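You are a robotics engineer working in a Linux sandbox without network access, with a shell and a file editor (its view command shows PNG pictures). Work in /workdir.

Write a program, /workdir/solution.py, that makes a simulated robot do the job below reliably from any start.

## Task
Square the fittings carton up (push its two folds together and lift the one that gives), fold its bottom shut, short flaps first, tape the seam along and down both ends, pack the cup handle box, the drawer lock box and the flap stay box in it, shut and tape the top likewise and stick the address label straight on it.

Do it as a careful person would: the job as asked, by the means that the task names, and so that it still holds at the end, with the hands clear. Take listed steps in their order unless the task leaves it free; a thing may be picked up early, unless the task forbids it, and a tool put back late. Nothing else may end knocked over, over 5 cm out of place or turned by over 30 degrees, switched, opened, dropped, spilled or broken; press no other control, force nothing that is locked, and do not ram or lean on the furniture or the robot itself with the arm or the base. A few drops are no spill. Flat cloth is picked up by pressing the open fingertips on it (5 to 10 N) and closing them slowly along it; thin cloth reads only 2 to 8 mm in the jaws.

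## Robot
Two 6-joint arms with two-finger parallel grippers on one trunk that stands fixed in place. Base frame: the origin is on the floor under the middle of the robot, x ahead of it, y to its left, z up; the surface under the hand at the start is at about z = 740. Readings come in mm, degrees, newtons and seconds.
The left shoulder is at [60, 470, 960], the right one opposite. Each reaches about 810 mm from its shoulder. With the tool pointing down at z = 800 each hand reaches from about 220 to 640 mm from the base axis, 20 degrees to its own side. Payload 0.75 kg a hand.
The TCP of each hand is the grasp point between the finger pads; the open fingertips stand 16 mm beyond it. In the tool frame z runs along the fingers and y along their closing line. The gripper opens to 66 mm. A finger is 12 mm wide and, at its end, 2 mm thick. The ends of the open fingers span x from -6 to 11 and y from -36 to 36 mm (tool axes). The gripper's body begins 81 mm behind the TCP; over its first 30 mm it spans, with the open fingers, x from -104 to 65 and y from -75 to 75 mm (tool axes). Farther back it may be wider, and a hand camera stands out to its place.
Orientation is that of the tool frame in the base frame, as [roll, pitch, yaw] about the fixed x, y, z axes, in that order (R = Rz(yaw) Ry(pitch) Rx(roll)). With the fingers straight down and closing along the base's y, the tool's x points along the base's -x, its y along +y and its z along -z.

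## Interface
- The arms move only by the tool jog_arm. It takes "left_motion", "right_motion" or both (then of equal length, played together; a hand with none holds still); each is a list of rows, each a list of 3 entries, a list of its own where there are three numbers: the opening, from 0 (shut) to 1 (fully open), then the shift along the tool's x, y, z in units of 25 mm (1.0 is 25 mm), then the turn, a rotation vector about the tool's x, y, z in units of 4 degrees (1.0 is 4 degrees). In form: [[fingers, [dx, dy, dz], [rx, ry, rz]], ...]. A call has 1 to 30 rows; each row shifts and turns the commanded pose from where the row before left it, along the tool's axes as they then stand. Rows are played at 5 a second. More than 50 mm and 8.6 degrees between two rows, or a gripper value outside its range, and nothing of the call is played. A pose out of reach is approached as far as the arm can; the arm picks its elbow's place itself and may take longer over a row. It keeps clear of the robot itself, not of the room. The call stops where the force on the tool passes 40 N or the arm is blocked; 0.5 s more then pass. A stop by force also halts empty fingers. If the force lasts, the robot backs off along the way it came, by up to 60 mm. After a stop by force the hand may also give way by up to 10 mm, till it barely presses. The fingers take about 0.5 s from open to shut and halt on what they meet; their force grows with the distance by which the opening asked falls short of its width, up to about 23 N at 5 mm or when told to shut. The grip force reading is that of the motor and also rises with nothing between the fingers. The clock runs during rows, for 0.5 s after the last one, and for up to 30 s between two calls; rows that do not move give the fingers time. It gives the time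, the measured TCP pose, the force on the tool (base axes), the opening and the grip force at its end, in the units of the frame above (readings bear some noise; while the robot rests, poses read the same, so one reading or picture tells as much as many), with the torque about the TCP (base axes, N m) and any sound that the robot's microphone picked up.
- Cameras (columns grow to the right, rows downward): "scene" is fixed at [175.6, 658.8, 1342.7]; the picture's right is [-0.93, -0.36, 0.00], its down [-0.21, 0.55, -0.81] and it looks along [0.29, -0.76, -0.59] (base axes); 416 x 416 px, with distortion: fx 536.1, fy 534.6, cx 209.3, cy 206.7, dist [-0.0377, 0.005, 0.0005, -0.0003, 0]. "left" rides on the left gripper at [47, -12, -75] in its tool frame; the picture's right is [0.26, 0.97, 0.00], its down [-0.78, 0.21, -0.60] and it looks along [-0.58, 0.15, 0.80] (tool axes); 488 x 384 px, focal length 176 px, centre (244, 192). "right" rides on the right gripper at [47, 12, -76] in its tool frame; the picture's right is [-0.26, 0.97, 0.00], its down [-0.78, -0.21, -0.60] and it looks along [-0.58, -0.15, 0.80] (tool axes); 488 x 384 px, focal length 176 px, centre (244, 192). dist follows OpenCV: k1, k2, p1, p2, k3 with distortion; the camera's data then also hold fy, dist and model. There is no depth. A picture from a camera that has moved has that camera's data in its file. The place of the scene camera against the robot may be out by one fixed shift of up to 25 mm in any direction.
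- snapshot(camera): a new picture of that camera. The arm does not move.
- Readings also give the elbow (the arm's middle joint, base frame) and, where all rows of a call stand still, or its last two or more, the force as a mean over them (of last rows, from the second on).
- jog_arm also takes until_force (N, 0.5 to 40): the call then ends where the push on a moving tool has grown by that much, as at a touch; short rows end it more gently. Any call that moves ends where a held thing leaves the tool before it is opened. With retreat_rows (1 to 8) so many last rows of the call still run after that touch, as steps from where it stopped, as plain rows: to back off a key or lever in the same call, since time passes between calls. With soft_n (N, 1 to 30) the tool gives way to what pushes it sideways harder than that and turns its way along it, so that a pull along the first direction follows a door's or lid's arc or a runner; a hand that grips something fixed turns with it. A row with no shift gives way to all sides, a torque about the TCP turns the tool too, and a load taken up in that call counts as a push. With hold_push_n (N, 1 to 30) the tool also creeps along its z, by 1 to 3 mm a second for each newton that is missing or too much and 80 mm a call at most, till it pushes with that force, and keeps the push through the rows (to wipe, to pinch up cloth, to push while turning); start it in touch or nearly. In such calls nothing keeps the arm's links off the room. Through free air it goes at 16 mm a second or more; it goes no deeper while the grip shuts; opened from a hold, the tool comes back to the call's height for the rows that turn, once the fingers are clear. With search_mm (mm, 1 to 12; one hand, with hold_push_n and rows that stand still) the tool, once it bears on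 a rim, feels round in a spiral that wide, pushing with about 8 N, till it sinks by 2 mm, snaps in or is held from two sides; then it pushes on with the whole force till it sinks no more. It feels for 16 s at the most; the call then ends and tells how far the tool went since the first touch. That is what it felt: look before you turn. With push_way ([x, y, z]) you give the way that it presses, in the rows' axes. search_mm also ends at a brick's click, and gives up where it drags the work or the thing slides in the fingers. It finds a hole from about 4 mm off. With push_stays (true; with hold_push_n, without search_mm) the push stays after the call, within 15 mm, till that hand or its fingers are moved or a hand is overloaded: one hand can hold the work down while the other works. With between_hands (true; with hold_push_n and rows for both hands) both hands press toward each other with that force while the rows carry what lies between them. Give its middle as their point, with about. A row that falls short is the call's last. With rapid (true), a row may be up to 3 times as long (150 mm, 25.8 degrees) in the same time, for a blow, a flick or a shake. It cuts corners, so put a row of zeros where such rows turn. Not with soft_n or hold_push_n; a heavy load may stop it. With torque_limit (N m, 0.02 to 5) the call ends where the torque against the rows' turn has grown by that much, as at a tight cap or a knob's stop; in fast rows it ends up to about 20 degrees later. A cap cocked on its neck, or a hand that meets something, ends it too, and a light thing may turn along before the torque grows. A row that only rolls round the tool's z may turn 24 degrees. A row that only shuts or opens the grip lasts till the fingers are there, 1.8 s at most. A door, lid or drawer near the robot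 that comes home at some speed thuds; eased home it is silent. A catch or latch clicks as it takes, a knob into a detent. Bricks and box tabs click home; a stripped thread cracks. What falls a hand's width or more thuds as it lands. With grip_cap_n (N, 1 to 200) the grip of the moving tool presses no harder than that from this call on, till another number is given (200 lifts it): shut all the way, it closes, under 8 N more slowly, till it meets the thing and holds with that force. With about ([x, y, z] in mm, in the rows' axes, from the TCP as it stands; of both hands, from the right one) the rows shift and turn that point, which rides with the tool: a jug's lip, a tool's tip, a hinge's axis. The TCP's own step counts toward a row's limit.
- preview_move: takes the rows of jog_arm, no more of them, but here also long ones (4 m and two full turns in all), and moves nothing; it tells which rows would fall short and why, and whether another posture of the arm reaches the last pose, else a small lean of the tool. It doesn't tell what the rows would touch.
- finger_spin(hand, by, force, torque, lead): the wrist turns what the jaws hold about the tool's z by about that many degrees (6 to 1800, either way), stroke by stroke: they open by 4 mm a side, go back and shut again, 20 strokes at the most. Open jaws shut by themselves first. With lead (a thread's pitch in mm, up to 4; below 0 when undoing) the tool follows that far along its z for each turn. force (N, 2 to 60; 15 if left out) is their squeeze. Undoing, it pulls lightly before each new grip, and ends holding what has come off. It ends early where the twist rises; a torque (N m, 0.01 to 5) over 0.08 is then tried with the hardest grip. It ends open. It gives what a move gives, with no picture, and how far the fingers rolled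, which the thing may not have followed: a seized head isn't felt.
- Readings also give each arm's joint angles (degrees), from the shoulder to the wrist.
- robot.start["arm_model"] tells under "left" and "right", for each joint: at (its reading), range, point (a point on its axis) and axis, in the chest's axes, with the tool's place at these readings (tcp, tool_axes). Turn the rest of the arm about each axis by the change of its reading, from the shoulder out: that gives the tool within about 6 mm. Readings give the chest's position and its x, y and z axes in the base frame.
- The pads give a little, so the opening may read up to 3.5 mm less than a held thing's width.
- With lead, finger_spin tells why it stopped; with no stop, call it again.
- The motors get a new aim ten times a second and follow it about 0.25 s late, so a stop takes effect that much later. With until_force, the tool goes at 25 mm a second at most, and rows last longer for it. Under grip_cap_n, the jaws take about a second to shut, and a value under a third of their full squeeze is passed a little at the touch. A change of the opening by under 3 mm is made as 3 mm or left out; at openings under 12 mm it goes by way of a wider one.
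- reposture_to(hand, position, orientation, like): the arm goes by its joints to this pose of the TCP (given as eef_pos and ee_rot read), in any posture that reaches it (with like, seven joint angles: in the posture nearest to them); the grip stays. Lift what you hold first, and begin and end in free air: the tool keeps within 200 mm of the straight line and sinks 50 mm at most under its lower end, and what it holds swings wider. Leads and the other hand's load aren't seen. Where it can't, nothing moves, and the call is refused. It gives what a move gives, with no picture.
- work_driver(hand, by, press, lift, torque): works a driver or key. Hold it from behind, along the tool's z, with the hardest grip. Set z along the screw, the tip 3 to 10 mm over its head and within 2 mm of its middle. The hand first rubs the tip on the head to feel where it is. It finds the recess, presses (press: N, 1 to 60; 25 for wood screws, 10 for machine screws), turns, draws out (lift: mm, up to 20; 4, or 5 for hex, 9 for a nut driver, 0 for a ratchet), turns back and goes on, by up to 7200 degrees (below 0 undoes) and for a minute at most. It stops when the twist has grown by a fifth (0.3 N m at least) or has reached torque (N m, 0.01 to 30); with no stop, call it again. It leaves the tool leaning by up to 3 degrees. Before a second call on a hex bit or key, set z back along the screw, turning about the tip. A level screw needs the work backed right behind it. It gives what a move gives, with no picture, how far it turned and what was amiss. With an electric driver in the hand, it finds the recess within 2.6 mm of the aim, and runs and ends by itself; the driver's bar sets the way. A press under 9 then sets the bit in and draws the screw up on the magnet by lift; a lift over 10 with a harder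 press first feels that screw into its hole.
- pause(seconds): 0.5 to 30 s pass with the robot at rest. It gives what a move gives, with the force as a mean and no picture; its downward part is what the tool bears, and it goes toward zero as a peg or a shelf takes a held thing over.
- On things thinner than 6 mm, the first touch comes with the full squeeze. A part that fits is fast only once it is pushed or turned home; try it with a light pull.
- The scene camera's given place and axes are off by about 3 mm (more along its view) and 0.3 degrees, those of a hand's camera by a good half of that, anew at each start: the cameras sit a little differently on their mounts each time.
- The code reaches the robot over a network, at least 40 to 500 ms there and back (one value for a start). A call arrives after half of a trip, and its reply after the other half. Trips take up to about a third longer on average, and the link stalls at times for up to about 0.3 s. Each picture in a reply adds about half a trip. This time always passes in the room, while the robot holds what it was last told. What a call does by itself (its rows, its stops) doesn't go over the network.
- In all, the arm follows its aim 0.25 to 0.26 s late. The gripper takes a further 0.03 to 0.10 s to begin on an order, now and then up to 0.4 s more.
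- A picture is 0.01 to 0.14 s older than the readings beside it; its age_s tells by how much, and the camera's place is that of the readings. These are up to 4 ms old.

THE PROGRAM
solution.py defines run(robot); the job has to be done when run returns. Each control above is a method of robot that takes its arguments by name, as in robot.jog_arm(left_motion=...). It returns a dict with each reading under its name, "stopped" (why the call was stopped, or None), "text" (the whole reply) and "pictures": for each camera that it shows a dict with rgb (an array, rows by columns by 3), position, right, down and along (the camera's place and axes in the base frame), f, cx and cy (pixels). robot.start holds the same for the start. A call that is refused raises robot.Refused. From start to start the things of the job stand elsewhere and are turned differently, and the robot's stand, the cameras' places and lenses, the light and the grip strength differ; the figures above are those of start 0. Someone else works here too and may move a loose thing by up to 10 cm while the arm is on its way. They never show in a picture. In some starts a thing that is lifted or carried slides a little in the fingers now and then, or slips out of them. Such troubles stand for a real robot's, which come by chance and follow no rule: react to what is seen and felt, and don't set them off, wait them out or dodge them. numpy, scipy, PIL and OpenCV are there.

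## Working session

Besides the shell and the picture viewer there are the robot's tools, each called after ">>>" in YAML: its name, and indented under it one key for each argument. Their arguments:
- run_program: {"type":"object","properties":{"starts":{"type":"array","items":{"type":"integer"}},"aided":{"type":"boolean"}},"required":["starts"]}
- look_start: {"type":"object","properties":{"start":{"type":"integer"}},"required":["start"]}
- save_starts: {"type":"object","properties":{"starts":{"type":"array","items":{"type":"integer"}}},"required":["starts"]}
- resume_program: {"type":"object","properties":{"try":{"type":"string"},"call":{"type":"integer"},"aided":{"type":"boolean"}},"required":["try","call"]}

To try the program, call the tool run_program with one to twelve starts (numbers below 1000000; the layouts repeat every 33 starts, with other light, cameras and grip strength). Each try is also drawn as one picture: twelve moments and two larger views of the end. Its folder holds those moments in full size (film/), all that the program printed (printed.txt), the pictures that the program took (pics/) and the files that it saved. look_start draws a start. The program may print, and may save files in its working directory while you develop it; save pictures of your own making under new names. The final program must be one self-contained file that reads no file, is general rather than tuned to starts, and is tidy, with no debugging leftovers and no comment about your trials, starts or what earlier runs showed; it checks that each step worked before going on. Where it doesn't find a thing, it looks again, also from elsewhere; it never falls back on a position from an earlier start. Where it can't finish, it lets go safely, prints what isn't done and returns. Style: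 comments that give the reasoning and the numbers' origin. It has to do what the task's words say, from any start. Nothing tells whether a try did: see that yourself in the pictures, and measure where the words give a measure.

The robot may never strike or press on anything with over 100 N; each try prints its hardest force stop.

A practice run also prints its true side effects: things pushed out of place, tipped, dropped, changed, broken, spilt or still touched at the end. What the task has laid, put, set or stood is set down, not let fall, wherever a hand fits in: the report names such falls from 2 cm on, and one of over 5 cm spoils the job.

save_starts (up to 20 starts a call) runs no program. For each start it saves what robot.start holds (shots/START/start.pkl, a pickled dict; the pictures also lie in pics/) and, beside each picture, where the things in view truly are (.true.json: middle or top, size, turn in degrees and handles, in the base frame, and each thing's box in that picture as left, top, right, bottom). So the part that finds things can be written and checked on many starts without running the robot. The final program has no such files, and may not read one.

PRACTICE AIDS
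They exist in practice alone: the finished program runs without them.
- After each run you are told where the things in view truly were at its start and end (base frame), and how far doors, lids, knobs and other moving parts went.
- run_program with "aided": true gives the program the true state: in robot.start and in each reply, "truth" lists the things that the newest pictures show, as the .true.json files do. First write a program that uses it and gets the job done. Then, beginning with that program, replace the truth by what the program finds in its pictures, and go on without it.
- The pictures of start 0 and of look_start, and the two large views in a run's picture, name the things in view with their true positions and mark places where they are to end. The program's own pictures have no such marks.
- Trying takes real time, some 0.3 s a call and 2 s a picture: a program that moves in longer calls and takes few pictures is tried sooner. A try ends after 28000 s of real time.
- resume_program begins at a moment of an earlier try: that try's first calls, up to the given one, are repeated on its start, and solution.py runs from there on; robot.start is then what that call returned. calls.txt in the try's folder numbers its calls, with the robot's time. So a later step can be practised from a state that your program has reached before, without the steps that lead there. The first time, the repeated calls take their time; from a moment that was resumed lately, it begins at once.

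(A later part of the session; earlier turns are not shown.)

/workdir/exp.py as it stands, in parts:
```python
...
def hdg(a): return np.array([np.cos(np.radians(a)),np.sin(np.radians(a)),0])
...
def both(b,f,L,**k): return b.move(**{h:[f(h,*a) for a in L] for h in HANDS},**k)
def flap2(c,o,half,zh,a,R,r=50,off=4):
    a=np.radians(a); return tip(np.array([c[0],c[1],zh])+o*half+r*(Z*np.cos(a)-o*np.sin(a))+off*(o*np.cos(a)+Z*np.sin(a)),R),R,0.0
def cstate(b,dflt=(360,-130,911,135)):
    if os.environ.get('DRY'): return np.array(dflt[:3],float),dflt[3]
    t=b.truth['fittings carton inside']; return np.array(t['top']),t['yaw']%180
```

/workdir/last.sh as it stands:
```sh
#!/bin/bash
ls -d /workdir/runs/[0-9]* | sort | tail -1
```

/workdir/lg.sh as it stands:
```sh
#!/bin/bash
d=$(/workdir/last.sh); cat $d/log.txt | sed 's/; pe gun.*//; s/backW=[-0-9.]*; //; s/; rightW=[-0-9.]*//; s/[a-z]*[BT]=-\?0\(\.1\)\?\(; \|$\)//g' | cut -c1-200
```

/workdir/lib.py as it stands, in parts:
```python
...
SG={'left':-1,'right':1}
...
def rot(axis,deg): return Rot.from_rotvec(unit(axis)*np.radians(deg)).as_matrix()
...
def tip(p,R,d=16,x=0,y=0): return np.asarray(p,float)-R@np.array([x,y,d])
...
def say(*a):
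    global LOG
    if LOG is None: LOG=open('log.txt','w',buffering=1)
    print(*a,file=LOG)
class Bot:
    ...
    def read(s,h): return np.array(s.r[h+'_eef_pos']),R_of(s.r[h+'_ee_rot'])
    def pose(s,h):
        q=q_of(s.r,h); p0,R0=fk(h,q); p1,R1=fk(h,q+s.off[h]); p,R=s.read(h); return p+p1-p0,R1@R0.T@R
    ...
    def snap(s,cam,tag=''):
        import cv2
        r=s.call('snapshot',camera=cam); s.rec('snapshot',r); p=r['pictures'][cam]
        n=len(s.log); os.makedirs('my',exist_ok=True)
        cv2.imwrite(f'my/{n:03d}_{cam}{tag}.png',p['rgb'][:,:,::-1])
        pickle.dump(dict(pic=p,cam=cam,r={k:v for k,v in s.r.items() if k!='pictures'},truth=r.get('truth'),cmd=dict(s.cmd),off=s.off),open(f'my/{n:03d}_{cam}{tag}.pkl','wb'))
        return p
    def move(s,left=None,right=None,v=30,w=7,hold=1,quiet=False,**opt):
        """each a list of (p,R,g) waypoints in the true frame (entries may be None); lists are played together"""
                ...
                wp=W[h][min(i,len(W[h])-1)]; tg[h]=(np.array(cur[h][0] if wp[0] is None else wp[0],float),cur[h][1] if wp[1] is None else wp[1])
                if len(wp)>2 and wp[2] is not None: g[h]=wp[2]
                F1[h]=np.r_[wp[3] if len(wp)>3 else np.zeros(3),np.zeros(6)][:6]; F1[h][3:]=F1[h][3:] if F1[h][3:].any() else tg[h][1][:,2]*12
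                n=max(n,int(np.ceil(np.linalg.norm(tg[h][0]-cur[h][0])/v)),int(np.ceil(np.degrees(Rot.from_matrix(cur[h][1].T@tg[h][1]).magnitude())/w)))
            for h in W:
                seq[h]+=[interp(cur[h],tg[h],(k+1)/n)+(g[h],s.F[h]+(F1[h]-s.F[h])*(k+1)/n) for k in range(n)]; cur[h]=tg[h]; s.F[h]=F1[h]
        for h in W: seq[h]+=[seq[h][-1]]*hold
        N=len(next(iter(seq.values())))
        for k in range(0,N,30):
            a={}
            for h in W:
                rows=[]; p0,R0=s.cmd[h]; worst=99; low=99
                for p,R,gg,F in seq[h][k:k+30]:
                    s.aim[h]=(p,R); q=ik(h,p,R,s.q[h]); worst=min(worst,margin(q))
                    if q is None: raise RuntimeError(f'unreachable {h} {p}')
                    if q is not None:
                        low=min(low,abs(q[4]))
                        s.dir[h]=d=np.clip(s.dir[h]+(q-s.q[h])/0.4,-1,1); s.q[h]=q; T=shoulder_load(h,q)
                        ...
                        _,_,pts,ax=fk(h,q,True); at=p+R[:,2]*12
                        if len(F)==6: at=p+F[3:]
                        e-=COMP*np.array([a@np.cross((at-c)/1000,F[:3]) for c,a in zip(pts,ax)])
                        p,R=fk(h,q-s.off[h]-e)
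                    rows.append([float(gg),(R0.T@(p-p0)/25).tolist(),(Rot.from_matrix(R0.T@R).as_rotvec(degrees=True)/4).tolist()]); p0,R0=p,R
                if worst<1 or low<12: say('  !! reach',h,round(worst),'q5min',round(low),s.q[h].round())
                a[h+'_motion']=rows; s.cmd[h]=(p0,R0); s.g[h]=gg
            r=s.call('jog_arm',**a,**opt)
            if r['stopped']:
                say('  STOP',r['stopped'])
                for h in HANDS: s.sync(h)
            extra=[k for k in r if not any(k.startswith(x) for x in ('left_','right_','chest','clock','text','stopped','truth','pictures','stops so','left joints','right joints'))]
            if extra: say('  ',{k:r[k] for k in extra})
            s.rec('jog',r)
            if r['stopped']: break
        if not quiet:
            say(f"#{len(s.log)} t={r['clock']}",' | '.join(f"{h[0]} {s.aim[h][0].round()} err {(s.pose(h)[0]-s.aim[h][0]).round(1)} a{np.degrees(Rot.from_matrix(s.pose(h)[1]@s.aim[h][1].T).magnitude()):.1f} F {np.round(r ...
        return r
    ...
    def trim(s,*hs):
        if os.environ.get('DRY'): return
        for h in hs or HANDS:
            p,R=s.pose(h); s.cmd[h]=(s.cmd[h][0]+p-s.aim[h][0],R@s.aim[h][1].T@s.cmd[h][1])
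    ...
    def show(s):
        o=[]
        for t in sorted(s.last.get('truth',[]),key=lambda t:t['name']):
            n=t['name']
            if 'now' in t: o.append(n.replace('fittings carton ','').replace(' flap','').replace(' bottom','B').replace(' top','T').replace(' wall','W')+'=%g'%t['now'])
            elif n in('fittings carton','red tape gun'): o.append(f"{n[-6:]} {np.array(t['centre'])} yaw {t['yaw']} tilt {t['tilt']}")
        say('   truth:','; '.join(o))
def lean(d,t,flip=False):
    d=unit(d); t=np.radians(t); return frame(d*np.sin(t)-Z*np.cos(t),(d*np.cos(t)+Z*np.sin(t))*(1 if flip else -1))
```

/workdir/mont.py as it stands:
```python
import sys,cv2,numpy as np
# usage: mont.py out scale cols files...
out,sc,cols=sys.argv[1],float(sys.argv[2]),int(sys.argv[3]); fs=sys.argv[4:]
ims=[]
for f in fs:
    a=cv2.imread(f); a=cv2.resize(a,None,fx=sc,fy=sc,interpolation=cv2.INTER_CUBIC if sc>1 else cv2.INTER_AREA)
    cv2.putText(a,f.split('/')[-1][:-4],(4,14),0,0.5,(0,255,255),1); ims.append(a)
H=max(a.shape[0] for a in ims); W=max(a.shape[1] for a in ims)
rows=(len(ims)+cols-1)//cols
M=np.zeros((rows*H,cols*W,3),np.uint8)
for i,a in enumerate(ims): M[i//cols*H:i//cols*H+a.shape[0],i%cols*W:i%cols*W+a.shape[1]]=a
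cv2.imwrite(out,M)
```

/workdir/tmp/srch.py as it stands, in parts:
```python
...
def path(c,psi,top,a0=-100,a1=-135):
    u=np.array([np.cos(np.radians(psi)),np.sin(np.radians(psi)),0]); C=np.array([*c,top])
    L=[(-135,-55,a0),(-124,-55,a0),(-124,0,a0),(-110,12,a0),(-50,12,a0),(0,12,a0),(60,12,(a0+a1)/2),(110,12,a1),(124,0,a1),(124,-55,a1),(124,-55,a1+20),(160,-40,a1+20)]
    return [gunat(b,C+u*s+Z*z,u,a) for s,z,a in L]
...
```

>>> resume_program:
  try: "runs/027_start27"
  call: 81
  aided: true

```text
start 27: the program crashed; ended at 211 s after 0 calls; force stops 0; side effects: none; picture: runs/028_start27/film.png
truly, at the start (base frame, mm): fittings carton middle [380.0, -155.0, 742.0], turned -90.0 degrees; cup handle box middle [277.0, 168.0, 761.0], turned 119.0 degrees; fittings carton inside top [335.0, -155.0, 818.0], turned -90.0 degrees; drawer lock box middle [398.0, 225.0, 760.0], turned -78.0 degrees; flap stay box middle [404.0, 70.0, 757.0], turned -167.0 degrees; address label middle [505.0, 140.0, 815.0], turned -90.0 degrees; fittings carton back wall middle [380.0, -305.0, 751.0], turned to 178.0 degrees (shut 90.0, open 0.0); fittings carton back bottom flap middle [291.0, -305.0, 751.0], turned to 0.0 degrees (shut 90.0, open 0.0); fittings carton left wall middle [380.0, -120.0, 748.0], turned to 2.0 degrees (shut 90.0, open 0.0); fittings carton front bottom flap middle [291.0, -155.0, 742.0], turned to 0.0 degrees (shut 90.0, open 0.0); fittings carton left bottom flap middle [295.0, -120.0, 748.0], turned to 0.0 degrees (shut 90.0, open 0.0); fittings carton back top flap middle [469.0, -305.0, 751.0], turned to 0.0 degrees (shut 90.0, open 0.0); fittings carton front top flap middle [469.0, -155.0, 742.0], turned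 to 0.0 degrees (shut 90.0, open 0.0); fittings carton left top flap middle [465.0, -120.0, 748.0], turned to 0.0 degrees (shut 90.0, open 0.0); label feeder middle [531.0, 140.0, 777.0], turned -90.0 degrees; leaflet middle [739.0, -230.0, 873.0], turned -90.0 degrees
truly, at the end (base frame, mm): fittings carton middle [298.0, -167.0, 866.0], turned -46.0 degrees; cup handle box middle [252.0, 399.0, 761.0], turned 90.0 degrees; fittings carton inside top [353.0, -113.0, 911.0], turned -46.0 degrees; drawer lock box middle [448.0, 346.0, 760.0], turned 1.0 degrees; address label middle [505.0, 140.0, 815.0], turned -90.0 degrees; fittings carton front bottom flap middle [298.0, -167.0, 955.0], turned to 0.1 degrees (shut 90.0, open 0.0); fittings carton back bottom flap middle [413.0, -65.0, 955.0], turned to -0.1 degrees (shut 90.0, open 0.0); fittings carton right bottom flap middle [410.0, -170.0, 929.0], turned to 66.3 degrees (shut 90.0, open 0.0); fittings carton left bottom flap middle [300.0, -61.0, 931.0], turned to 62.3 degrees (shut 90.0, open 0.0); fittings carton right wall middle [433.0, -196.0, 866.0], turned to 87.2 degrees (shut 90.0, open 0.0); fittings carton left wall middle [278.0, -36.0, 866.0], turned to 87.2 degrees (shut 90.0, open 0.0); fittings carton back wall middle [413.0, -65.0, 866.0], turned to 92.8 degrees (shut 90.0, open 0.0); fittings carton front top flap middle [297.0, -167.0, 778.0], turned to -1.0 degrees (shut 90.0, open 0.0); fittings carton right top flap middle [433.0, -196.0, 782.0], turned to -0.0 degrees (shut 90.0, open 0.0); fittings carton left top flap middle [278.0, -36.0, 782.0], turned to -0.0 degrees (shut 90.0, open 0.0); fittings carton back top flap middle [413.0, -65.0, 778.0], turned to 0.7 degrees (shut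 90.0, open 0.0)
truly, parts that move: fittings carton back wall turns from 90 (shut) to 0 (open) degrees: 178 at the start, 92 to 178 on the way, 92.8 at the end; fittings carton back bottom flap turns from 90 (shut) to 0 (open) degrees: 0 at the start, -0.1 to 0 on the way, -0.1 at the end; fittings carton left wall turns from 90 (shut) to 0 (open) degrees: 2 at the start, 2 to 88 on the way, 87.2 at the end; fittings carton front bottom flap turns from 90 (shut) to 0 (open) degrees: 0 at the start, 0 to 0.7 on the way, 0.1 at the end; fittings carton left bottom flap turns from 90 (shut) to 0 (open) degrees: 0 at the start, 0 to 62.3 on the way, 62.3 at the end; fittings carton back top flap turns from 90 (shut) to 0 (open) degrees: 0 at the start, 0 to 0.7 on the way, 0.7 at the end; fittings carton front top flap turns from 90 (shut) to 0 (open) degrees: 0 at the start, -1 to 1.4 on the way, -1 at the end; fittings carton left top flap turns from 90 (shut) to 0 (open) degrees: 0 at the start, 0 to 0 on the way, -0 at the end
Traceback (most recent call last):
  File "solution.py", line 8, in run
    both(b,cr,[(-90,40),(-45,40)]); b.trim(); b.snap('scene')
    ~~~~^^^^^^^^^^^^^^^^^^^^^^^^^^
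  File "/workdir/exp.py", line 77, in both
    def both(b,f,L,**k): return b.move(**{h:[f(h,*a) for a in L] for h in HANDS},**k)
                                ~~~~~~^^^^^^^^^^^^^^^^^^^^^^^^^^^^^^^^^^^^^^^^^^^^^^^
  File "/workdir/lib.py", line 108, in move
    if q is None: raise RuntimeError(f'unreachable {h} {p}')
                  ^^^^^^^^^^^^^^^^^^^^^^^^^^^^^^^^^^^^^^^^^^
RuntimeError: unreachable left [ 297.4   -35.58 1027.86]
```

```bash
cd /workdir; ./lg.sh; d=$(./last.sh); python3 mont.py tmp/m.png 0.9 4 $d/my/*.png
```

```text
[ 353. -113.  911.] 134.0[ WARN:0@0.025] global loadsave.cpp:275 findDecoder imread_('/workdir/runs/028_start27/my/*.png'): can't open/read file: check file path/integrity
Traceback (most recent call last):
  File "/workdir/mont.py", line 6, in <module>
    a=cv2.imread(f); a=cv2.resize(a,None,fx=sc,fy=sc,interpolation=cv2.INTER_CUBIC if sc>1 else cv2.INTER_AREA)
                       ~~~~~~~~~~^^^^^^^^^^^^^^^^^^^^^^^^^^^^^^^^^^^^^^^^^^^^^^^^^^^^^^^^^^^^^^^^^^^^^^^^^^^^^^
cv2.error: OpenCV(4.12.0) /io/opencv/modules/imgproc/src/resize.cpp:4208: error: (-215:Assertion failed) !ssize.empty() in function 'resize'
```

View /workdir/tmp/m.png

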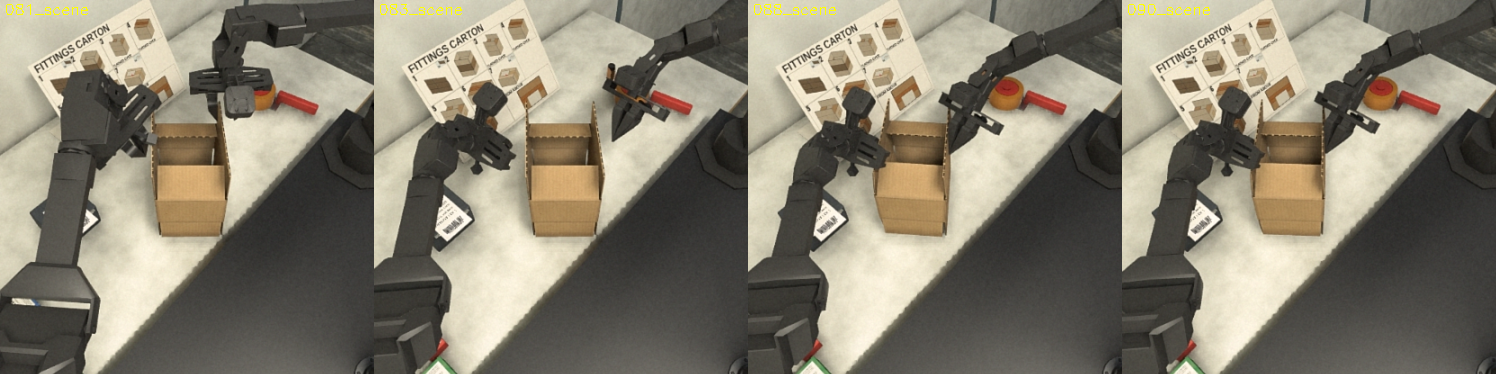

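```bash
cd /workdir; cat > solution.py <<'E'
import sys; sys.path.insert(0,'/workdir')
from exp import *
def run(robot):
    b=Bot(robot,'027',81)
    c,psi=cstate(b,(355,-115,911,135)); u=hdg(psi); n=hdg(psi-90); say(c,psi)
    def cr(h,depth,gap,ln=15,out=0):
        s=-SG[h]; R=rot(-s*np.cross(u,Z),out)@lean(-s*n,ln); return tip(np.array([c[0],c[1],915-depth])+u*s*(114-gap/2)-s*n*15,R),R,gap/66
    both(b,cr,[(-100,40,25,30),(-45,40,20,10),(-35,40)]); b.trim(); b.snap('scene')
    both(b,cr,[(0,40),(20,40)],v=8); b.show()
    both(b,cr,[(35,40)],v=8); b.show()
    for g in (28,20,14,8):
        both(b,cr,[(35,g)],v=8,hold=3); b.show()
    b.snap('scene')
    both(b,cr,[(35,40),(35,40),(-35,40),(-100,40,25,30)],v=10); b.snap('scene'); b.show()
E
python3 dry.py 27 027 81
```

```text
dry lines 16
```

>>> resume_program:
  try: "runs/027_start27"
  call: 81
  aided: true

```text
start 27: the program ran to its end; ended at 232 s after 11 calls; force stops 0; side effects: none; picture: runs/029_start27/film.png
truly, at the start (base frame, mm): fittings carton middle [380.0, -155.0, 742.0], turned -90.0 degrees; cup handle box middle [277.0, 168.0, 761.0], turned 119.0 degrees; fittings carton inside top [335.0, -155.0, 818.0], turned -90.0 degrees; drawer lock box middle [398.0, 225.0, 760.0], turned -78.0 degrees; flap stay box middle [404.0, 70.0, 757.0], turned -167.0 degrees; address label middle [505.0, 140.0, 815.0], turned -90.0 degrees; fittings carton back wall middle [380.0, -305.0, 751.0], turned to 178.0 degrees (shut 90.0, open 0.0); fittings carton back bottom flap middle [291.0, -305.0, 751.0], turned to 0.0 degrees (shut 90.0, open 0.0); fittings carton left wall middle [380.0, -120.0, 748.0], turned to 2.0 degrees (shut 90.0, open 0.0); fittings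 carton front bottom flap middle [291.0, -155.0, 742.0], turned to 0.0 degrees (shut 90.0, open 0.0); fittings carton left bottom flap middle [295.0, -120.0, 748.0], turned to 0.0 degrees (shut 90.0, open 0.0); fittings carton back top flap middle [469.0, -305.0, 751.0], turned to 0.0 degrees (shut 90.0, open 0.0); fittings carton front top flap middle [469.0, -155.0, 742.0], turned to 0.0 degrees (shut 90.0, open 0.0); fittings carton left top flap middle [465.0, -120.0, 748.0], turned to 0.0 degrees (shut 90.0, open 0.0); label feeder middle [531.0, 140.0, 777.0], turned -90.0 degrees; leaflet middle [739.0, -230.0, 873.0], turned -90.0 degrees
truly, at the end (base frame, mm): fittings carton middle [302.0, -168.0, 866.0], turned -46.0 degrees; cup handle box middle [252.0, 399.0, 761.0], turned 90.0 degrees; fittings carton inside top [357.0, -115.0, 911.0], turned -46.0 degrees; drawer lock box middle [448.0, 346.0, 760.0], turned 1.0 degrees; flap stay box middle [339.0, 347.0, 757.0], turned -180.0 degrees; address label middle [505.0, 140.0, 815.0], turned -90.0 degrees; fittings carton right bottom flap middle [412.0, -172.0, 929.0], turned to 66.3 degrees (shut 90.0, open 0.0); fittings carton left bottom flap middle [307.0, -64.0, 908.0], turned to 98.1 degrees (shut 90.0, open 0.0); fittings carton back bottom flap middle [416.0, -65.0, 955.0], turned to -0.1 degrees (shut 90.0, open 0.0); fittings carton front bottom flap middle [301.0, -169.0, 955.0], turned to -1.5 degrees (shut 90.0, open 0.0); fittings carton right wall middle [436.0, -198.0, 866.0], turned to 88.3 degrees (shut 90.0, open 0.0); fittings carton left wall middle [282.0, -36.0, 866.0], turned to 88.3 degrees (shut 90.0, open 0.0); fittings carton back wall middle [416.0, -65.0, 866.0], turned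 to 91.7 degrees (shut 90.0, open 0.0); fittings carton right top flap middle [436.0, -198.0, 782.0], turned to -0.0 degrees (shut 90.0, open 0.0); fittings carton left top flap middle [282.0, -36.0, 782.0], turned to -0.0 degrees (shut 90.0, open 0.0); fittings carton back top flap middle [415.0, -66.0, 778.0], turned to 0.9 degrees (shut 90.0, open 0.0)
truly, parts that move: fittings carton back wall turns from 90 (shut) to 0 (open) degrees: 178 at the start, 91.7 to 178 on the way, 91.7 at the end; fittings carton back bottom flap turns from 90 (shut) to 0 (open) degrees: 0 at the start, -0.1 to 0 on the way, -0.1 at the end; fittings carton left wall turns from 90 (shut) to 0 (open) degrees: 2 at the start, 2 to 88.3 on the way, 88.3 at the end; fittings carton front bottom flap turns from 90 (shut) to 0 (open) degrees: 0 at the start, -3.6 to 0.1 on the way, -1.5 at the end; fittings carton left bottom flap turns from 90 (shut) to 0 (open) degrees: 0 at the start, 0 to 172 on the way, 98.1 at the end; fittings carton back top flap turns from 90 (shut) to 0 (open) degrees: 0 at the start, 0 to 0.9 on the way, 0.9 at the end; fittings carton front top flap turns from 90 (shut) to 0 (open) degrees: 0 at the start, -12.1 to 0 on the way, -1.5 at the end; fittings carton left top flap turns from 90 (shut) to 0 (open) degrees: 0 at the start, 0 to 0 on the way, -0 at the end
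```

```bash
cd /workdir; ./lg.sh; d=$(./last.sh); python3 mont.py tmp/m.png 0.9 4 $d/my/*.png
```

```text
[ 353. -113.  911.] 134.0
#82 t=217.2 l [280. -53. 965.] err [ 0.3 -0.6 -0.1] a0.6 F [-3.  7. -1.] o 40.2 | r [ 426. -173.  965.] err [-0.4  0.5 -1.2] a0.5 F [-2. -2. -1.] o 40.2
#84 t=219.7 l [280. -53. 910.] err [ 4.9  0.6 -1.3] a0.5 F [ 3. -2.  6.] o 40.2 | r [ 426. -173.  910.] err [ 4.9  6.4 21.4] a3.0 F [-2. -1. 23.] o 40.2
   truth: carton [ 304. -161.  866.] yaw -46.0 tilt 90; frontB=-0.8; frontT=-7.3; leftB=120.2; leftW=87.4; rightB=90.3; 
#85 t=220.8 l [280. -53. 895.] err [5.5 1.4 0.9] a0.8 F [ 2. -2.  4.] o 40.2 | r [ 426. -173.  895.] err [ 9.3 10.2 35.2] a5.1 F [-2. -2. 31.] o 40.2
   truth: carton [ 309. -157.  865.] yaw -46.0 tilt 90; frontB=-3; frontT=-12.1; leftB=131.8; leftW=87.4; rightB=90.6; 
#86 t=222.2 l [276. -49. 895.] err [ 3.  -1.2  2.3] a0.9 F [ 5. -9.  1.] o 28.9 | r [ 430. -177.  895.] err [ 9.6  9.8 35.2] a5.3 F [-3. -1. 31.] o 28.5
   truth: carton [ 309. -160.  865.] yaw -45.0 tilt 90; frontB=-3.1; frontT=-11.5; leftB=142.5; leftW=87.6; rightB=91.8; 
  STOP stopped in row 4 (left hand): the held thing left the tool; the commanded pose is now the measured one
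#87 t=223.8 l [276. -48. 898.] err [0. 0. 0.] a0.0 F [  5. -10.   0.] o 20.7 | r [ 443. -170.  932.] err [0. 0. 0.] a0.0 F [-3. -2. 31.] o 20.3
   truth: carton [ 309. -160.  866.] yaw -45.0 tilt 90; frontB=-3.6; frontT=-5.1; leftB=151.2; leftW=87.4; rightB=90.9; 
#88 t=225.9 l [271. -44. 895.] err [ 1.5 -1.2  3.2] a1.0 F [ 5. -9. -1.] o 15.2 | r [ 435. -182.  895.] err [ 8.3  9.8 36.2] a5.4 F [-0.  1. 28.] o 14.0
   truth: carton [ 310. -164.  866.] yaw -45.0 tilt 90; frontB=-2.6; frontT=-1.7; leftB=167.8; leftW=88.3; rightB=99.5; 
#89 t=227.3 l [269. -41. 895.] err [ 4.4 -1.8  3.5] a1.2 F [  7. -13.  -2.] o 9.4 | r [ 437. -185.  895.] err [ 7.5 10.4 36. ] a5.3 F [-2. -0. 30.] o 8.2
   truth: carton [ 309. -162.  866.] yaw -45.0 tilt 90; frontB=-2.7; frontT=-1.5; leftB=172; leftW=88.2; rightB=102.2; 
#91 t=231.6 l [ 277.  -46. 1028.] err [-1.6  2.2  1. ] a0.2 F [ 2. -4.  1.] o 40.6 | r [ 429. -180. 1028.] err [-0.5 -0.3 -0.7] a0.1 F [-0. -1. -1.] o 40.2
   truth: carton [ 302. -168.  866.] yaw -46.0 tilt 90; backT=0.9; frontB=-1.5; leftB=98.1; leftW=88.3; rightB=66.3; 
```

View /workdir/tmp/m.png

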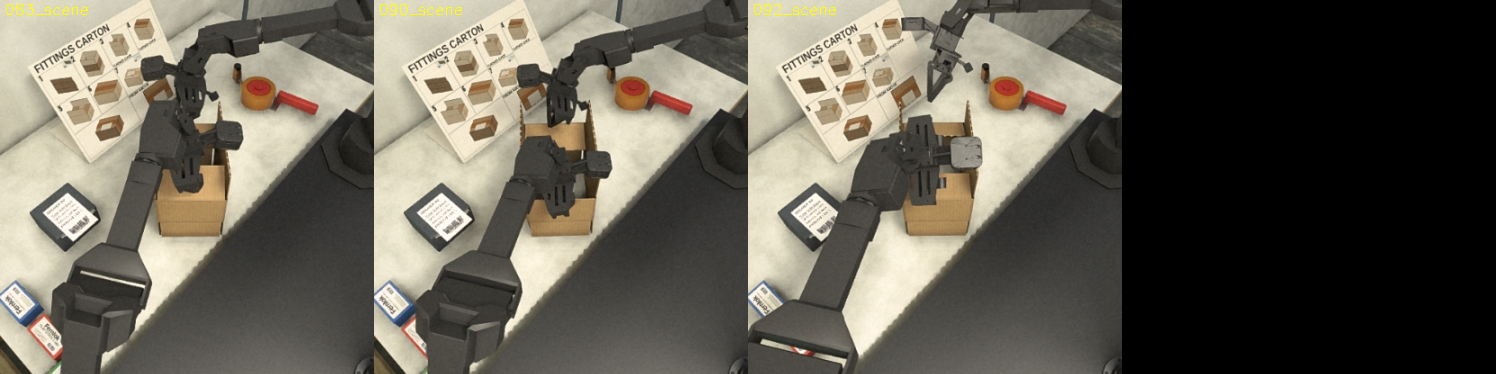

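```bash
cd /workdir
python3 - <<'E'
s=open('lib.py').read()
s=s.replace("""        for k in range(0,N,30):
            a={}""","""        k=-30; tries=0
        while k+30<N:
            k+=30; a={}""")
s=s.replace("            if r['stopped']: break\n","""            if r['stopped']:
                if 'held thing' in r['stopped'] and tries<3: tries+=1; k=min(k+int(r['stopped'].split('row ')[1].split()[0].strip(':'))-1,N-2)-30
                else: break
""")
open('lib.py','w').write(s)
E
cat > solution.py <<'E'
import sys; sys.path.insert(0,'/workdir')
from exp import *
def run(robot):
    b=Bot(robot,'027',81)
    c,psi=cstate(b,(355,-115,911,135)); u=hdg(psi); n=hdg(psi-90); say(c,psi)
    def cr(h,depth,gap,outer=121,ln=15,out=0):
        s=-SG[h]; R=rot(-s*np.cross(u,Z),out)@lean(-s*n,ln); return tip(np.array([c[0],c[1],915-depth])+u*s*(outer-gap/2)-s*n*15,R),R,gap/66
    both(b,cr,[(-100,48,121,25,30),(-45,48,121,20,10),(-35,48)]); b.trim()
    both(b,cr,[(0,48),(35,48)],v=8); b.show()
    both(b,cr,[(35,30,116),(35,17,113)],v=4,hold=3); b.show()
    both(b,cr,[(35,48),(35,48),(-35,48),(-100,48,121,25,30)],v=10); b.snap('scene'); b.show()
    c,psi=cstate(b,(355,-115,911,135)); u=hdg(psi); n=hdg(psi-90); say(c,psi)
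    RR={'left':lean(-Y,45),'right':lean(Y,45)}
    def lf(h,a,f=0,r=55,off=4):
        o=-SG[h]*n; return flap2(c,o,77,917,a,RR[h],r,off)+(-f*(o*np.cos(np.radians(a))+Z*np.sin(np.radians(a))),)
    both(b,lf,[(0,0,125,30),(0,0,55,30)]); b.trim()
    for A in ((0,10,20),(30,40,50),(60,70,80),(90,)):
        both(b,lf,[(a,min(4,a/8)) for a in A],v=8); b.show()
    b.snap('scene')
    both(b,lf,[(a,) for a in (70,50,30,15)],v=10); b.snap('scene'); b.show()
E
python3 dry.py 27 027 81
```

```text
dry lines 20
```

>>> resume_program:
  try: "runs/027_start27"
  call: 81
  aided: true

```text
start 27: the program ran to its end; ended at 240 s after 14 calls; force stops 0; side effects: fittings carton is still touched; fittings carton front bottom is still touched; picture: runs/030_start27/film.png
truly, at the start (base frame, mm): fittings carton middle [380.0, -155.0, 742.0], turned -90.0 degrees; cup handle box middle [277.0, 168.0, 761.0], turned 119.0 degrees; fittings carton inside top [335.0, -155.0, 818.0], turned -90.0 degrees; drawer lock box middle [398.0, 225.0, 760.0], turned -78.0 degrees; flap stay box middle [404.0, 70.0, 757.0], turned -167.0 degrees; address label middle [505.0, 140.0, 815.0], turned -90.0 degrees; fittings carton back wall middle [380.0, -305.0, 751.0], turned to 178.0 degrees (shut 90.0, open 0.0); fittings carton back bottom flap middle [291.0, -305.0, 751.0], turned to 0.0 degrees (shut 90.0, open 0.0); fittings carton left wall middle [380.0, -120.0, 748.0], turned to 2.0 degrees (shut 90.0, open 0.0); fittings carton front bottom flap middle [291.0, -155.0, 742.0], turned to 0.0 degrees (shut 90.0, open 0.0); fittings carton left bottom flap middle [295.0, -120.0, 748.0], turned to 0.0 degrees (shut 90.0, open 0.0); fittings carton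 back top flap middle [469.0, -305.0, 751.0], turned to 0.0 degrees (shut 90.0, open 0.0); fittings carton front top flap middle [469.0, -155.0, 742.0], turned to 0.0 degrees (shut 90.0, open 0.0); fittings carton left top flap middle [465.0, -120.0, 748.0], turned to 0.0 degrees (shut 90.0, open 0.0); label feeder middle [531.0, 140.0, 777.0], turned -90.0 degrees; leaflet middle [739.0, -230.0, 873.0], turned -90.0 degrees
truly, at the end (base frame, mm): fittings carton middle [251.0, -206.0, 866.0], turned -47.0 degrees; cup handle box middle [252.0, 399.0, 761.0], turned 90.0 degrees; fittings carton inside top [306.0, -153.0, 911.0], turned -47.0 degrees; drawer lock box middle [448.0, 346.0, 760.0], turned 1.0 degrees; flap stay box middle [339.0, 347.0, 757.0], turned -180.0 degrees; address label middle [505.0, 140.0, 815.0], turned -90.0 degrees; fittings carton front bottom flap middle [269.0, -188.0, 946.0], turned to 41.3 degrees (shut 90.0, open 0.0); fittings carton back bottom flap middle [366.0, -106.0, 955.0], turned to 1.4 degrees (shut 90.0, open 0.0); fittings carton right bottom flap middle [360.0, -208.0, 915.0], turned to 87.5 degrees (shut 90.0, open 0.0); fittings carton left bottom flap middle [257.0, -103.0, 914.0], turned to 89.1 degrees (shut 90.0, open 0.0); fittings carton back wall middle [367.0, -105.0, 867.0], turned to 92.6 degrees (shut 90.0, open 0.0); fittings carton right wall middle [386.0, -237.0, 867.0], turned to 87.4 degrees (shut 90.0, open 0.0); fittings carton left wall middle [232.0, -74.0, 867.0], turned to 87.4 degrees (shut 90.0, open 0.0); fittings carton back top flap middle [367.0, -104.0, 778.0], turned to -1.1 degrees (shut 90.0, open 0.0); fittings carton front top flap middle [252.0, -205.0, 778.0], turned to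 1.7 degrees (shut 90.0, open 0.0); fittings carton right top flap middle [386.0, -237.0, 782.0], turned to -0.0 degrees (shut 90.0, open 0.0)
truly, parts that move: fittings carton back wall turns from 90 (shut) to 0 (open) degrees: 178 at the start, 90.6 to 178 on the way, 92.6 at the end; fittings carton back bottom flap turns from 90 (shut) to 0 (open) degrees: 0 at the start, -0.2 to 14.3 on the way, 1.4 at the end; fittings carton left wall turns from 90 (shut) to 0 (open) degrees: 2 at the start, 2 to 89.4 on the way, 87.4 at the end; fittings carton front bottom flap turns from 90 (shut) to 0 (open) degrees: 0 at the start, -0.4 to 90.3 on the way, 41.3 at the end; fittings carton left bottom flap turns from 90 (shut) to 0 (open) degrees: 0 at the start, 0 to 158.4 on the way, 89.1 at the end; fittings carton back top flap turns from 90 (shut) to 0 (open) degrees: 0 at the start, -7.4 to 0.7 on the way, -1.1 at the end; fittings carton front top flap turns from 90 (shut) to 0 (open) degrees: 0 at the start, -1 to 13.9 on the way, 1.7 at the end; fittings carton left top flap turns from 90 (shut) to 0 (open) degrees: 0 at the start, 0 to 0 on the way, -0 at the end
```

```bash
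cd /workdir; ./lg.sh; d=$(./last.sh); python3 mont.py tmp/m.png 0.9 4 $d/my/*.png
```

```text
[ 353. -113.  911.] 134.0
#82 t=217.2 l [278. -51. 965.] err [ 0.9 -0.8 -0.1] a0.7 F [-3.  7. -1.] o 48.0 | r [ 428. -175.  965.] err [-1.5  1.3 -1.1] a0.4 F [-2. -2. -1.] o 48.4
#83 t=219.9 l [278. -51. 895.] err [ 0.2 -1.6  5.7] a0.9 F [ 1. -1.  6.] o 48.4 | r [ 428. -175.  895.] err [1.4 1.5 3.3] a0.5 F [1. 0. 5.] o 48.4
   truth: carton [ 298. -167.  866.] yaw -46.0 tilt 90; backB=-0.2; backT=0.7; frontB=-0.4; leftB=129.1; leftW=87.4; rightB=128.9; 
  STOP stopped in row 4 (left hand): the held thing left the tool; the commanded pose is now the measured one
#85 t=222.5 l [273. -45. 895.] err [-1.8 -2.3  2.5] a0.8 F [ 1. -5.  1.] o 15.6 | r [ 433. -181.  895.] err [ 2.3 -0.8  0.3] a0.6 F [1. 1. 4.] o 17.2
   truth: carton [ 297. -169.  866.] yaw -46.0 tilt 90; backB=-0.2; backT=0.4; frontB=-0.4; leftB=158.4; leftW=89.4; rightB=158.1; 
#86 t=226.4 l [ 275.  -44. 1028.] err [-0.8  1.6  1.7] a0.2 F [ 2. -5. -0.] o 47.6 | r [ 431. -182. 1028.] err [-1.  -0.6 -0.2] a0.1 F [ 1.  1. -2.] o 48.4
   truth: carton [ 295. -166.  866.] yaw -47.0 tilt 90; backB=-0.2; backT=0.4; frontB=-0.4; leftB=87.6; leftW=88.1; rightB=87.2; 
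[ 351. -114.  911.] 133.0
#88 t=229.6 l [429. -30. 983.] err [1.5 2.9 1.3] a0.5 F [0. 0. 1.] o 0.0 | r [ 273. -198.  983.] err [-0.7 -1.5  1. ] a0.7 F [-0. -0.  1.] o 0.0
#89 t=231.9 l [396. -60. 981.] err [11.8  8.2 -2. ] a1.5 F [2. 5. 2.] o 0.0 | r [ 306. -168.  981.] err [-1.5  1.3 -0.5] a0.6 F [-5. -6.  3.] o 0.0
   truth: carton [ 298. -162.  866.] yaw -48.0 tilt 90; backB=8.7; backT=0.7; frontB=12.3; frontT=-0.3; leftB=87.6; leftW=87.5; rightB=87.4
#90 t=234.0 l [378. -77. 967.] err [29.7 17.5 -2.6] a3.3 F [6. 5. 5.] o 0.0 | r [ 324. -151.  967.] err [-1.   0.7 -1. ] a0.5 F [-6. -5.  4.] o 0.0
   truth: carton [ 296. -164.  866.] yaw -48.0 tilt 90; backB=14.3; backT=-1.4; frontB=47.6; frontT=1.9; leftB=88.6; leftW=87.6; rightB=87.6; 
#91 t=236.0 l [368. -87. 942.] err [32.7 16.4  7.5] a4.7 F [ 5.  6. 13.] o 0.0 | r [ 334. -141.  942.] err [-1.   1.6 -1.7] a0.3 F [-2. -4.  4.] o 0.0
   truth: carton [ 283. -175.  865.] yaw -49.0 tilt 90; backB=11; backT=-7.4; frontB=85.3; frontT=12; leftB=89.6; leftW=87.4; rightB=89.2; 
#92 t=237.2 l [367. -88. 932.] err [29.6 15.4  2.4] a3.3 F [5. 6. 8.] o 0.0 | r [ 335. -140.  932.] err [-0.2  3.3  1.7] a0.7 F [-0. -0.  9.] o 0.0
   truth: carton [ 278. -181.  864.] yaw -48.0 tilt 89; backB=9.2; backT=-3.1; frontB=90.3; frontT=13.8; leftB=90; leftW=87.4; rightB=90; 
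#94 t=239.7 l [400. -57. 982.] err [-2.7 -2.  -2.7] a0.3 F [-0. -0. -2.] o 0.0 | r [ 302. -171.  982.] err [ 0.2  1.7 -0.8] a0.7 F [3. 2. 0.] o 0.0
   truth: carton [ 251. -206.  866.] yaw -47.0 tilt 90; backB=1.4; backT=-1.1; frontB=41.3; frontT=1.7; leftB=89.1; leftW=87.4; rightB=87.5; 
```

View /workdir/tmp/m.png

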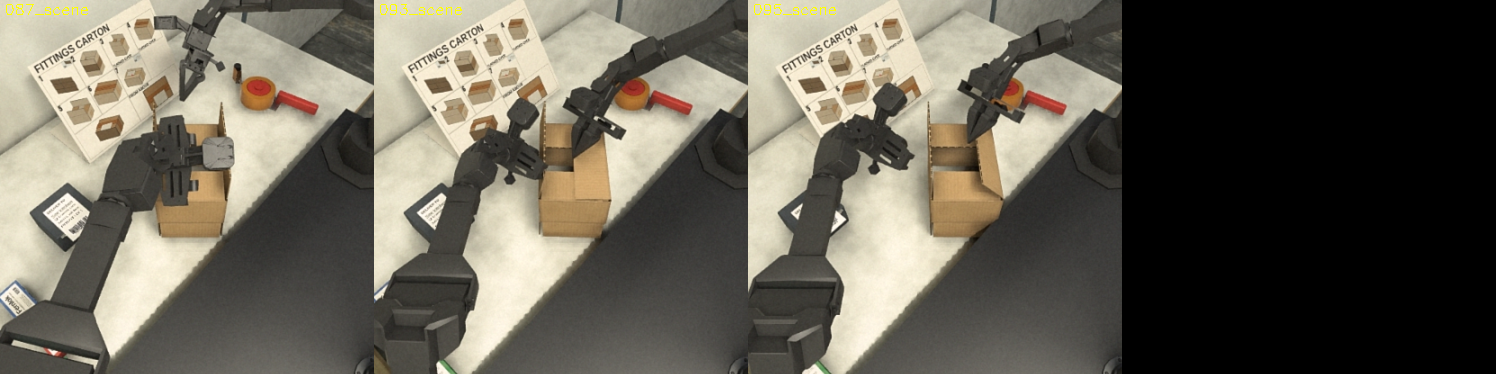

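```bash
cd /workdir
cat > solution.py <<'E'
import sys; sys.path.insert(0,'/workdir')
from exp import *
def run(robot):
    b=Bot(robot,'030',87)
    c,psi=cstate(b,(355,-115,911,135)); u=hdg(psi); n=hdg(psi-90); say(c,psi)
    RR={'left':lean(-Y,45),'right':lean(Y,45)}
    def lf(h,a,f=0,r=62,off=4):
        o=-SG[h]*n; return flap2(c,o,77,917,a,RR[h],r,off)+(-f*(o*np.cos(np.radians(a))+Z*np.sin(np.radians(a))),)
    both(b,lf,[(0,0,125,30),(0,0,55,30)]); b.trim()
    for A in (((0,0),(6,3),(12,6)),((20,6),(30,5)),((45,4),(60,2.5)),((75,1),(90,0))):
        b.move(left=[lf('left',0,f,50,5) for a,f in A],right=[lf('right',a,min(5,a/3),64-a/10) for a,f in A],v=8); b.show()
    b.move(right=lf('right',90,13,55),left=lf('left',0,0,64,10),v=8); b.show()
    for A in (((0,0),(6,3),(12,6)),((20,6),(30,6)),((45,5),(60,5)),((75,5),(90,6))):
        b.move(left=[lf('left',a,f,64-a/10) for a,f in A],v=8); b.show()
    b.snap('scene')
    both(b,lf,[(a,0,55,8) for a in (80,60,40)]+[(30,0,70,40)],v=10); b.snap('scene'); b.show()
E
python3 dry.py 27 030 87
```

```text
dry lines 22
```

>>> resume_program:
  try: "runs/030_start27"
  call: 87
  aided: true

```text
start 27: the program ran to its end; ended at 247 s after 13 calls; force stops 0; side effects: none; picture: runs/031_start27/film.png
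truly, at the start (base frame, mm): fittings carton middle [380.0, -155.0, 742.0], turned -90.0 degrees; cup handle box middle [277.0, 168.0, 761.0], turned 119.0 degrees; fittings carton inside top [335.0, -155.0, 818.0], turned -90.0 degrees; drawer lock box middle [398.0, 225.0, 760.0], turned -78.0 degrees; flap stay box middle [404.0, 70.0, 757.0], turned -167.0 degrees; address label middle [505.0, 140.0, 815.0], turned -90.0 degrees; fittings carton back wall middle [380.0, -305.0, 751.0], turned to 178.0 degrees (shut 90.0, open 0.0); fittings carton back bottom flap middle [291.0, -305.0, 751.0], turned to 0.0 degrees (shut 90.0, open 0.0); fittings carton left wall middle [380.0, -120.0, 748.0], turned to 2.0 degrees (shut 90.0, open 0.0); fittings carton front bottom flap middle [291.0, -155.0, 742.0], turned to 0.0 degrees (shut 90.0, open 0.0); fittings carton left bottom flap middle [295.0, -120.0, 748.0], turned to 0.0 degrees (shut 90.0, open 0.0); fittings carton back top flap middle [469.0, -305.0, 751.0], turned to 0.0 degrees (shut 90.0, open 0.0); fittings carton front top flap middle [469.0, -155.0, 742.0], turned to 0.0 degrees (shut 90.0, open 0.0); fittings carton left top flap middle [465.0, -120.0, 748.0], turned to 0.0 degrees (shut 90.0, open 0.0); label feeder middle [531.0, 140.0, 777.0], turned -90.0 degrees; leaflet middle [739.0, -230.0, 873.0], turned -90.0 degrees
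truly, at the end (base frame, mm): fittings carton middle [256.0, -209.0, 866.0], turned -43.0 degrees; cup handle box middle [252.0, 399.0, 761.0], turned 90.0 degrees; fittings carton inside top [308.0, -153.0, 911.0], turned -43.0 degrees; drawer lock box middle [448.0, 346.0, 760.0], turned 1.0 degrees; flap stay box middle [339.0, 347.0, 757.0], turned -180.0 degrees; address label middle [505.0, 140.0, 815.0], turned -90.0 degrees; fittings carton front bottom flap middle [276.0, -187.0, 940.0], turned to 52.6 degrees (shut 90.0, open 0.0); fittings carton back bottom flap middle [364.0, -102.0, 955.0], turned to 1.5 degrees (shut 90.0, open 0.0); fittings carton right bottom flap middle [365.0, -204.0, 915.0], turned to 87.2 degrees (shut 90.0, open 0.0); fittings carton left bottom flap middle [255.0, -106.0, 914.0], turned to 88.8 degrees (shut 90.0, open 0.0); fittings carton back wall middle [365.0, -101.0, 866.0], turned to 92.5 degrees (shut 90.0, open 0.0); fittings carton right wall middle [392.0, -231.0, 866.0], turned to 87.5 degrees (shut 90.0, open 0.0); fittings carton left wall middle [228.0, -79.0, 866.0], turned to 87.5 degrees (shut 90.0, open 0.0); fittings carton front top flap middle [257.0, -208.0, 778.0], turned to 2.7 degrees (shut 90.0, open 0.0); fittings carton back top flap middle [365.0, -100.0, 778.0], turned to -1.2 degrees (shut 90.0, open 0.0); fittings carton right top flap middle [392.0, -231.0, 782.0], turned to -0.0 degrees (shut 90.0, open 0.0)
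truly, parts that move: fittings carton back wall turns from 90 (shut) to 0 (open) degrees: 178 at the start, 90.6 to 178 on the way, 92.5 at the end; fittings carton back bottom flap turns from 90 (shut) to 0 (open) degrees: 0 at the start, -0.2 to 9.3 on the way, 1.5 at the end; fittings carton left wall turns from 90 (shut) to 0 (open) degrees: 2 at the start, 2 to 89.4 on the way, 87.5 at the end; fittings carton front bottom flap turns from 90 (shut) to 0 (open) degrees: 0 at the start, -0.4 to 90.4 on the way, 52.6 at the end; fittings carton left bottom flap turns from 90 (shut) to 0 (open) degrees: 0 at the start, 0 to 158.4 on the way, 88.8 at the end; fittings carton back top flap turns from 90 (shut) to 0 (open) degrees: 0 at the start, -3.2 to 3.5 on the way, -1.2 at the end; fittings carton front top flap turns from 90 (shut) to 0 (open) degrees: 0 at the start, -1 to 15.1 on the way, 2.7 at the end; fittings carton left top flap turns from 90 (shut) to 0 (open) degrees: 0 at the start, 0 to 0 on the way, -0 at the end
```

```bash
cd /workdir; ./lg.sh; d=$(./last.sh); python3 mont.py tmp/m.png 0.9 4 $d/my/*.png
```

```text
[ 351. -114.  911.] 133.0
#88 t=229.6 l [429. -30. 983.] err [1.4 3.  1.5] a0.5 F [1. 0. 2.] o 0.0 | r [ 273. -198.  983.] err [-0.8 -1.   1. ] a0.5 F [1. 0. 1.] o 0.0
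#89 t=231.6 l [411. -47. 978.] err [-5.7 -4.6 -0.6] a0.6 F [3. 3. 3.] o 0.0 | r [ 301. -172.  991.] err [ 0.   0.4 -0.8] a0.4 F [-4. -5.  2.] o 0.0
   truth: carton [ 294. -165.  866.] yaw -47.0 tilt 90; backB=5.5; backT=0.6; frontB=10.4; frontT=-0.3; leftB=87.5; leftW=87.5; rightB=87.2
#90 t=233.1 l [411. -47. 978.] err [-4.2 -3.1 -1.3] a0.5 F [1. 4. 2.] o 0.0 | r [ 314. -159.  983.] err [-0.6  0.8 -1.7] a0.3 F [-5. -6.  3.] o 0.0
   truth: carton [ 298. -162.  866.] yaw -47.0 tilt 90; backB=8.1; backT=3.5; frontB=24.4; frontT=-0.3; leftB=87.9; leftW=87.6; rightB=87.2; 
#91 t=234.7 l [411. -47. 978.] err [-3.3 -1.8 -2.1] a0.6 F [-0.  3.  2.] o 0.0 | r [ 330. -145.  961.] err [1.2 1.8 1. ] a0.3 F [-4. -2.  6.] o 0.0
   truth: carton [ 297. -163.  866.] yaw -47.0 tilt 90; backB=5.7; backT=3; frontB=58.2; frontT=0.2; leftB=88.9; leftW=87.6; rightB=87.2; 
#92 t=236.3 l [411. -47. 978.] err [-2.  -1.  -3.7] a0.6 F [-1.  2.  0.] o 0.0 | r [ 335. -140.  932.] err [1.1 2.  2.9] a0.9 F [-0. -1. 12.] o 0.0
   truth: carton [ 295. -164.  866.] yaw -47.0 tilt 90; backB=1.5; backT=1.2; frontB=90.3; frontT=2; leftB=90.1; leftW=87.6; rightB=90.1; 
#93 t=237.4 l [415. -43. 992.] err [-1.9 -1.7 -7.4] a0.8 F [ 0.  0. -2.] o 0.0 | r [ 335. -140.  932.] err [0.6 2.4 2.8] a0.9 F [ 2.  0. 20.] o 0.0
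   truth: carton [ 295. -165.  866.] yaw -47.0 tilt 90; backB=1.5; backT=1.2; frontB=90.3; frontT=2; leftB=90; leftW=87.6; rightB=90.1; 
#94 t=238.8 l [401. -56. 991.] err [-10.   -8.6  -3.5] a1.5 F [ 5. -2.  0.] o 0.0
   truth: carton [ 282. -177.  864.] yaw -47.0 tilt 89; backB=6.2; backT=-2.4; frontB=90.3; frontT=14.2; leftB=90; leftW=87.6; rightB=90.3; 
#95 t=240.4 l [388. -69. 983.] err [ 2.2  1.7 -5.9] a0.8 F [3. 3. 3.] o 0.0
   truth: carton [ 282. -177.  864.] yaw -47.0 tilt 89; backB=9.3; backT=-2.5; frontB=90.4; frontT=14.3; leftB=90.1; leftW=87.6; rightB=90.4; 
#96 t=241.9 l [372. -83. 961.] err [23.4 14.9 -5.4] a2.2 F [5. 4. 5.] o 0.0
   truth: carton [ 282. -177.  864.] yaw -47.0 tilt 89; backB=9.3; backT=-2.6; frontB=90.4; frontT=14.4; leftB=90.1; leftW=87.6; rightB=90.4; 
#97 t=243.5 l [367. -88. 932.] err [33.  19.3 -0.2] a3.6 F [ 4.  8. 12.] o 0.0
   truth: carton [ 281. -177.  864.] yaw -47.0 tilt 89; backB=8.8; backT=-3.2; frontB=90.4; frontT=15; leftB=90.1; leftW=87.5; rightB=90.5; 
#99 t=246.6 l [ 407.  -50. 1009.] err [-2.3 -1.6 -1.6] a0.4 F [-0. -1. -2.] o 0.0 | r [ 295. -178. 1009.] err [-0.4  0.6 -1.2] a0.6 F [ 2.  2. -1.] o 0.0
   truth: carton [ 256. -209.  866.] yaw -43.0 tilt 90; backB=1.5; backT=-1.2; frontB=52.6; frontT=2.7; leftB=88.8; leftW=87.5; rightB=87.2; 
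```

```bash
cd /workdir; cat > solution.py <<'E'
import sys; sys.path.insert(0,'/workdir')
from exp import *
def run(robot):
    b=Bot(robot,'030',87)
    c,psi=cstate(b,(355,-115,911,135)); u=hdg(psi); n=hdg(psi-90); say(c,psi)
    RR={'left':lean(-Y,45),'right':lean(Y,45)}; ex={'left':0,'right':0}
    def lf(h,a,f=0,r=62,off=4):
        o=-SG[h]*n; return flap2(c,o,77,917,a,RR[h],r,off)+(-f*(o*np.cos(np.radians(a))+Z*np.sin(np.radians(a)))-o*ex[h],)
    both(b,lf,[(0,0,125,30),(0,0,62,30)]); b.trim()
    for a,f in ((0,0),(10,6.5),(18,7.5),(27,7.5),(38,7.5),(50,7.5),(63,7.5),(77,7.5),(90,8)):
        both(b,lf,[(a,f,64-a/10)],v=6); b.show()
        ex['left']+=0.14*(b.pose('left')[0]-b.aim['left'][0])@n; say(ex)
    b.snap('scene'); ex['left']=0
    both(b,lf,[(90,5,55),(75,4,55),(60,2,55),(40,0,55,8),(30,0,70,40)],v=10); b.snap('scene'); b.show()
E
python3 dry.py 27 030 87
```

```text
dry lines 31
```

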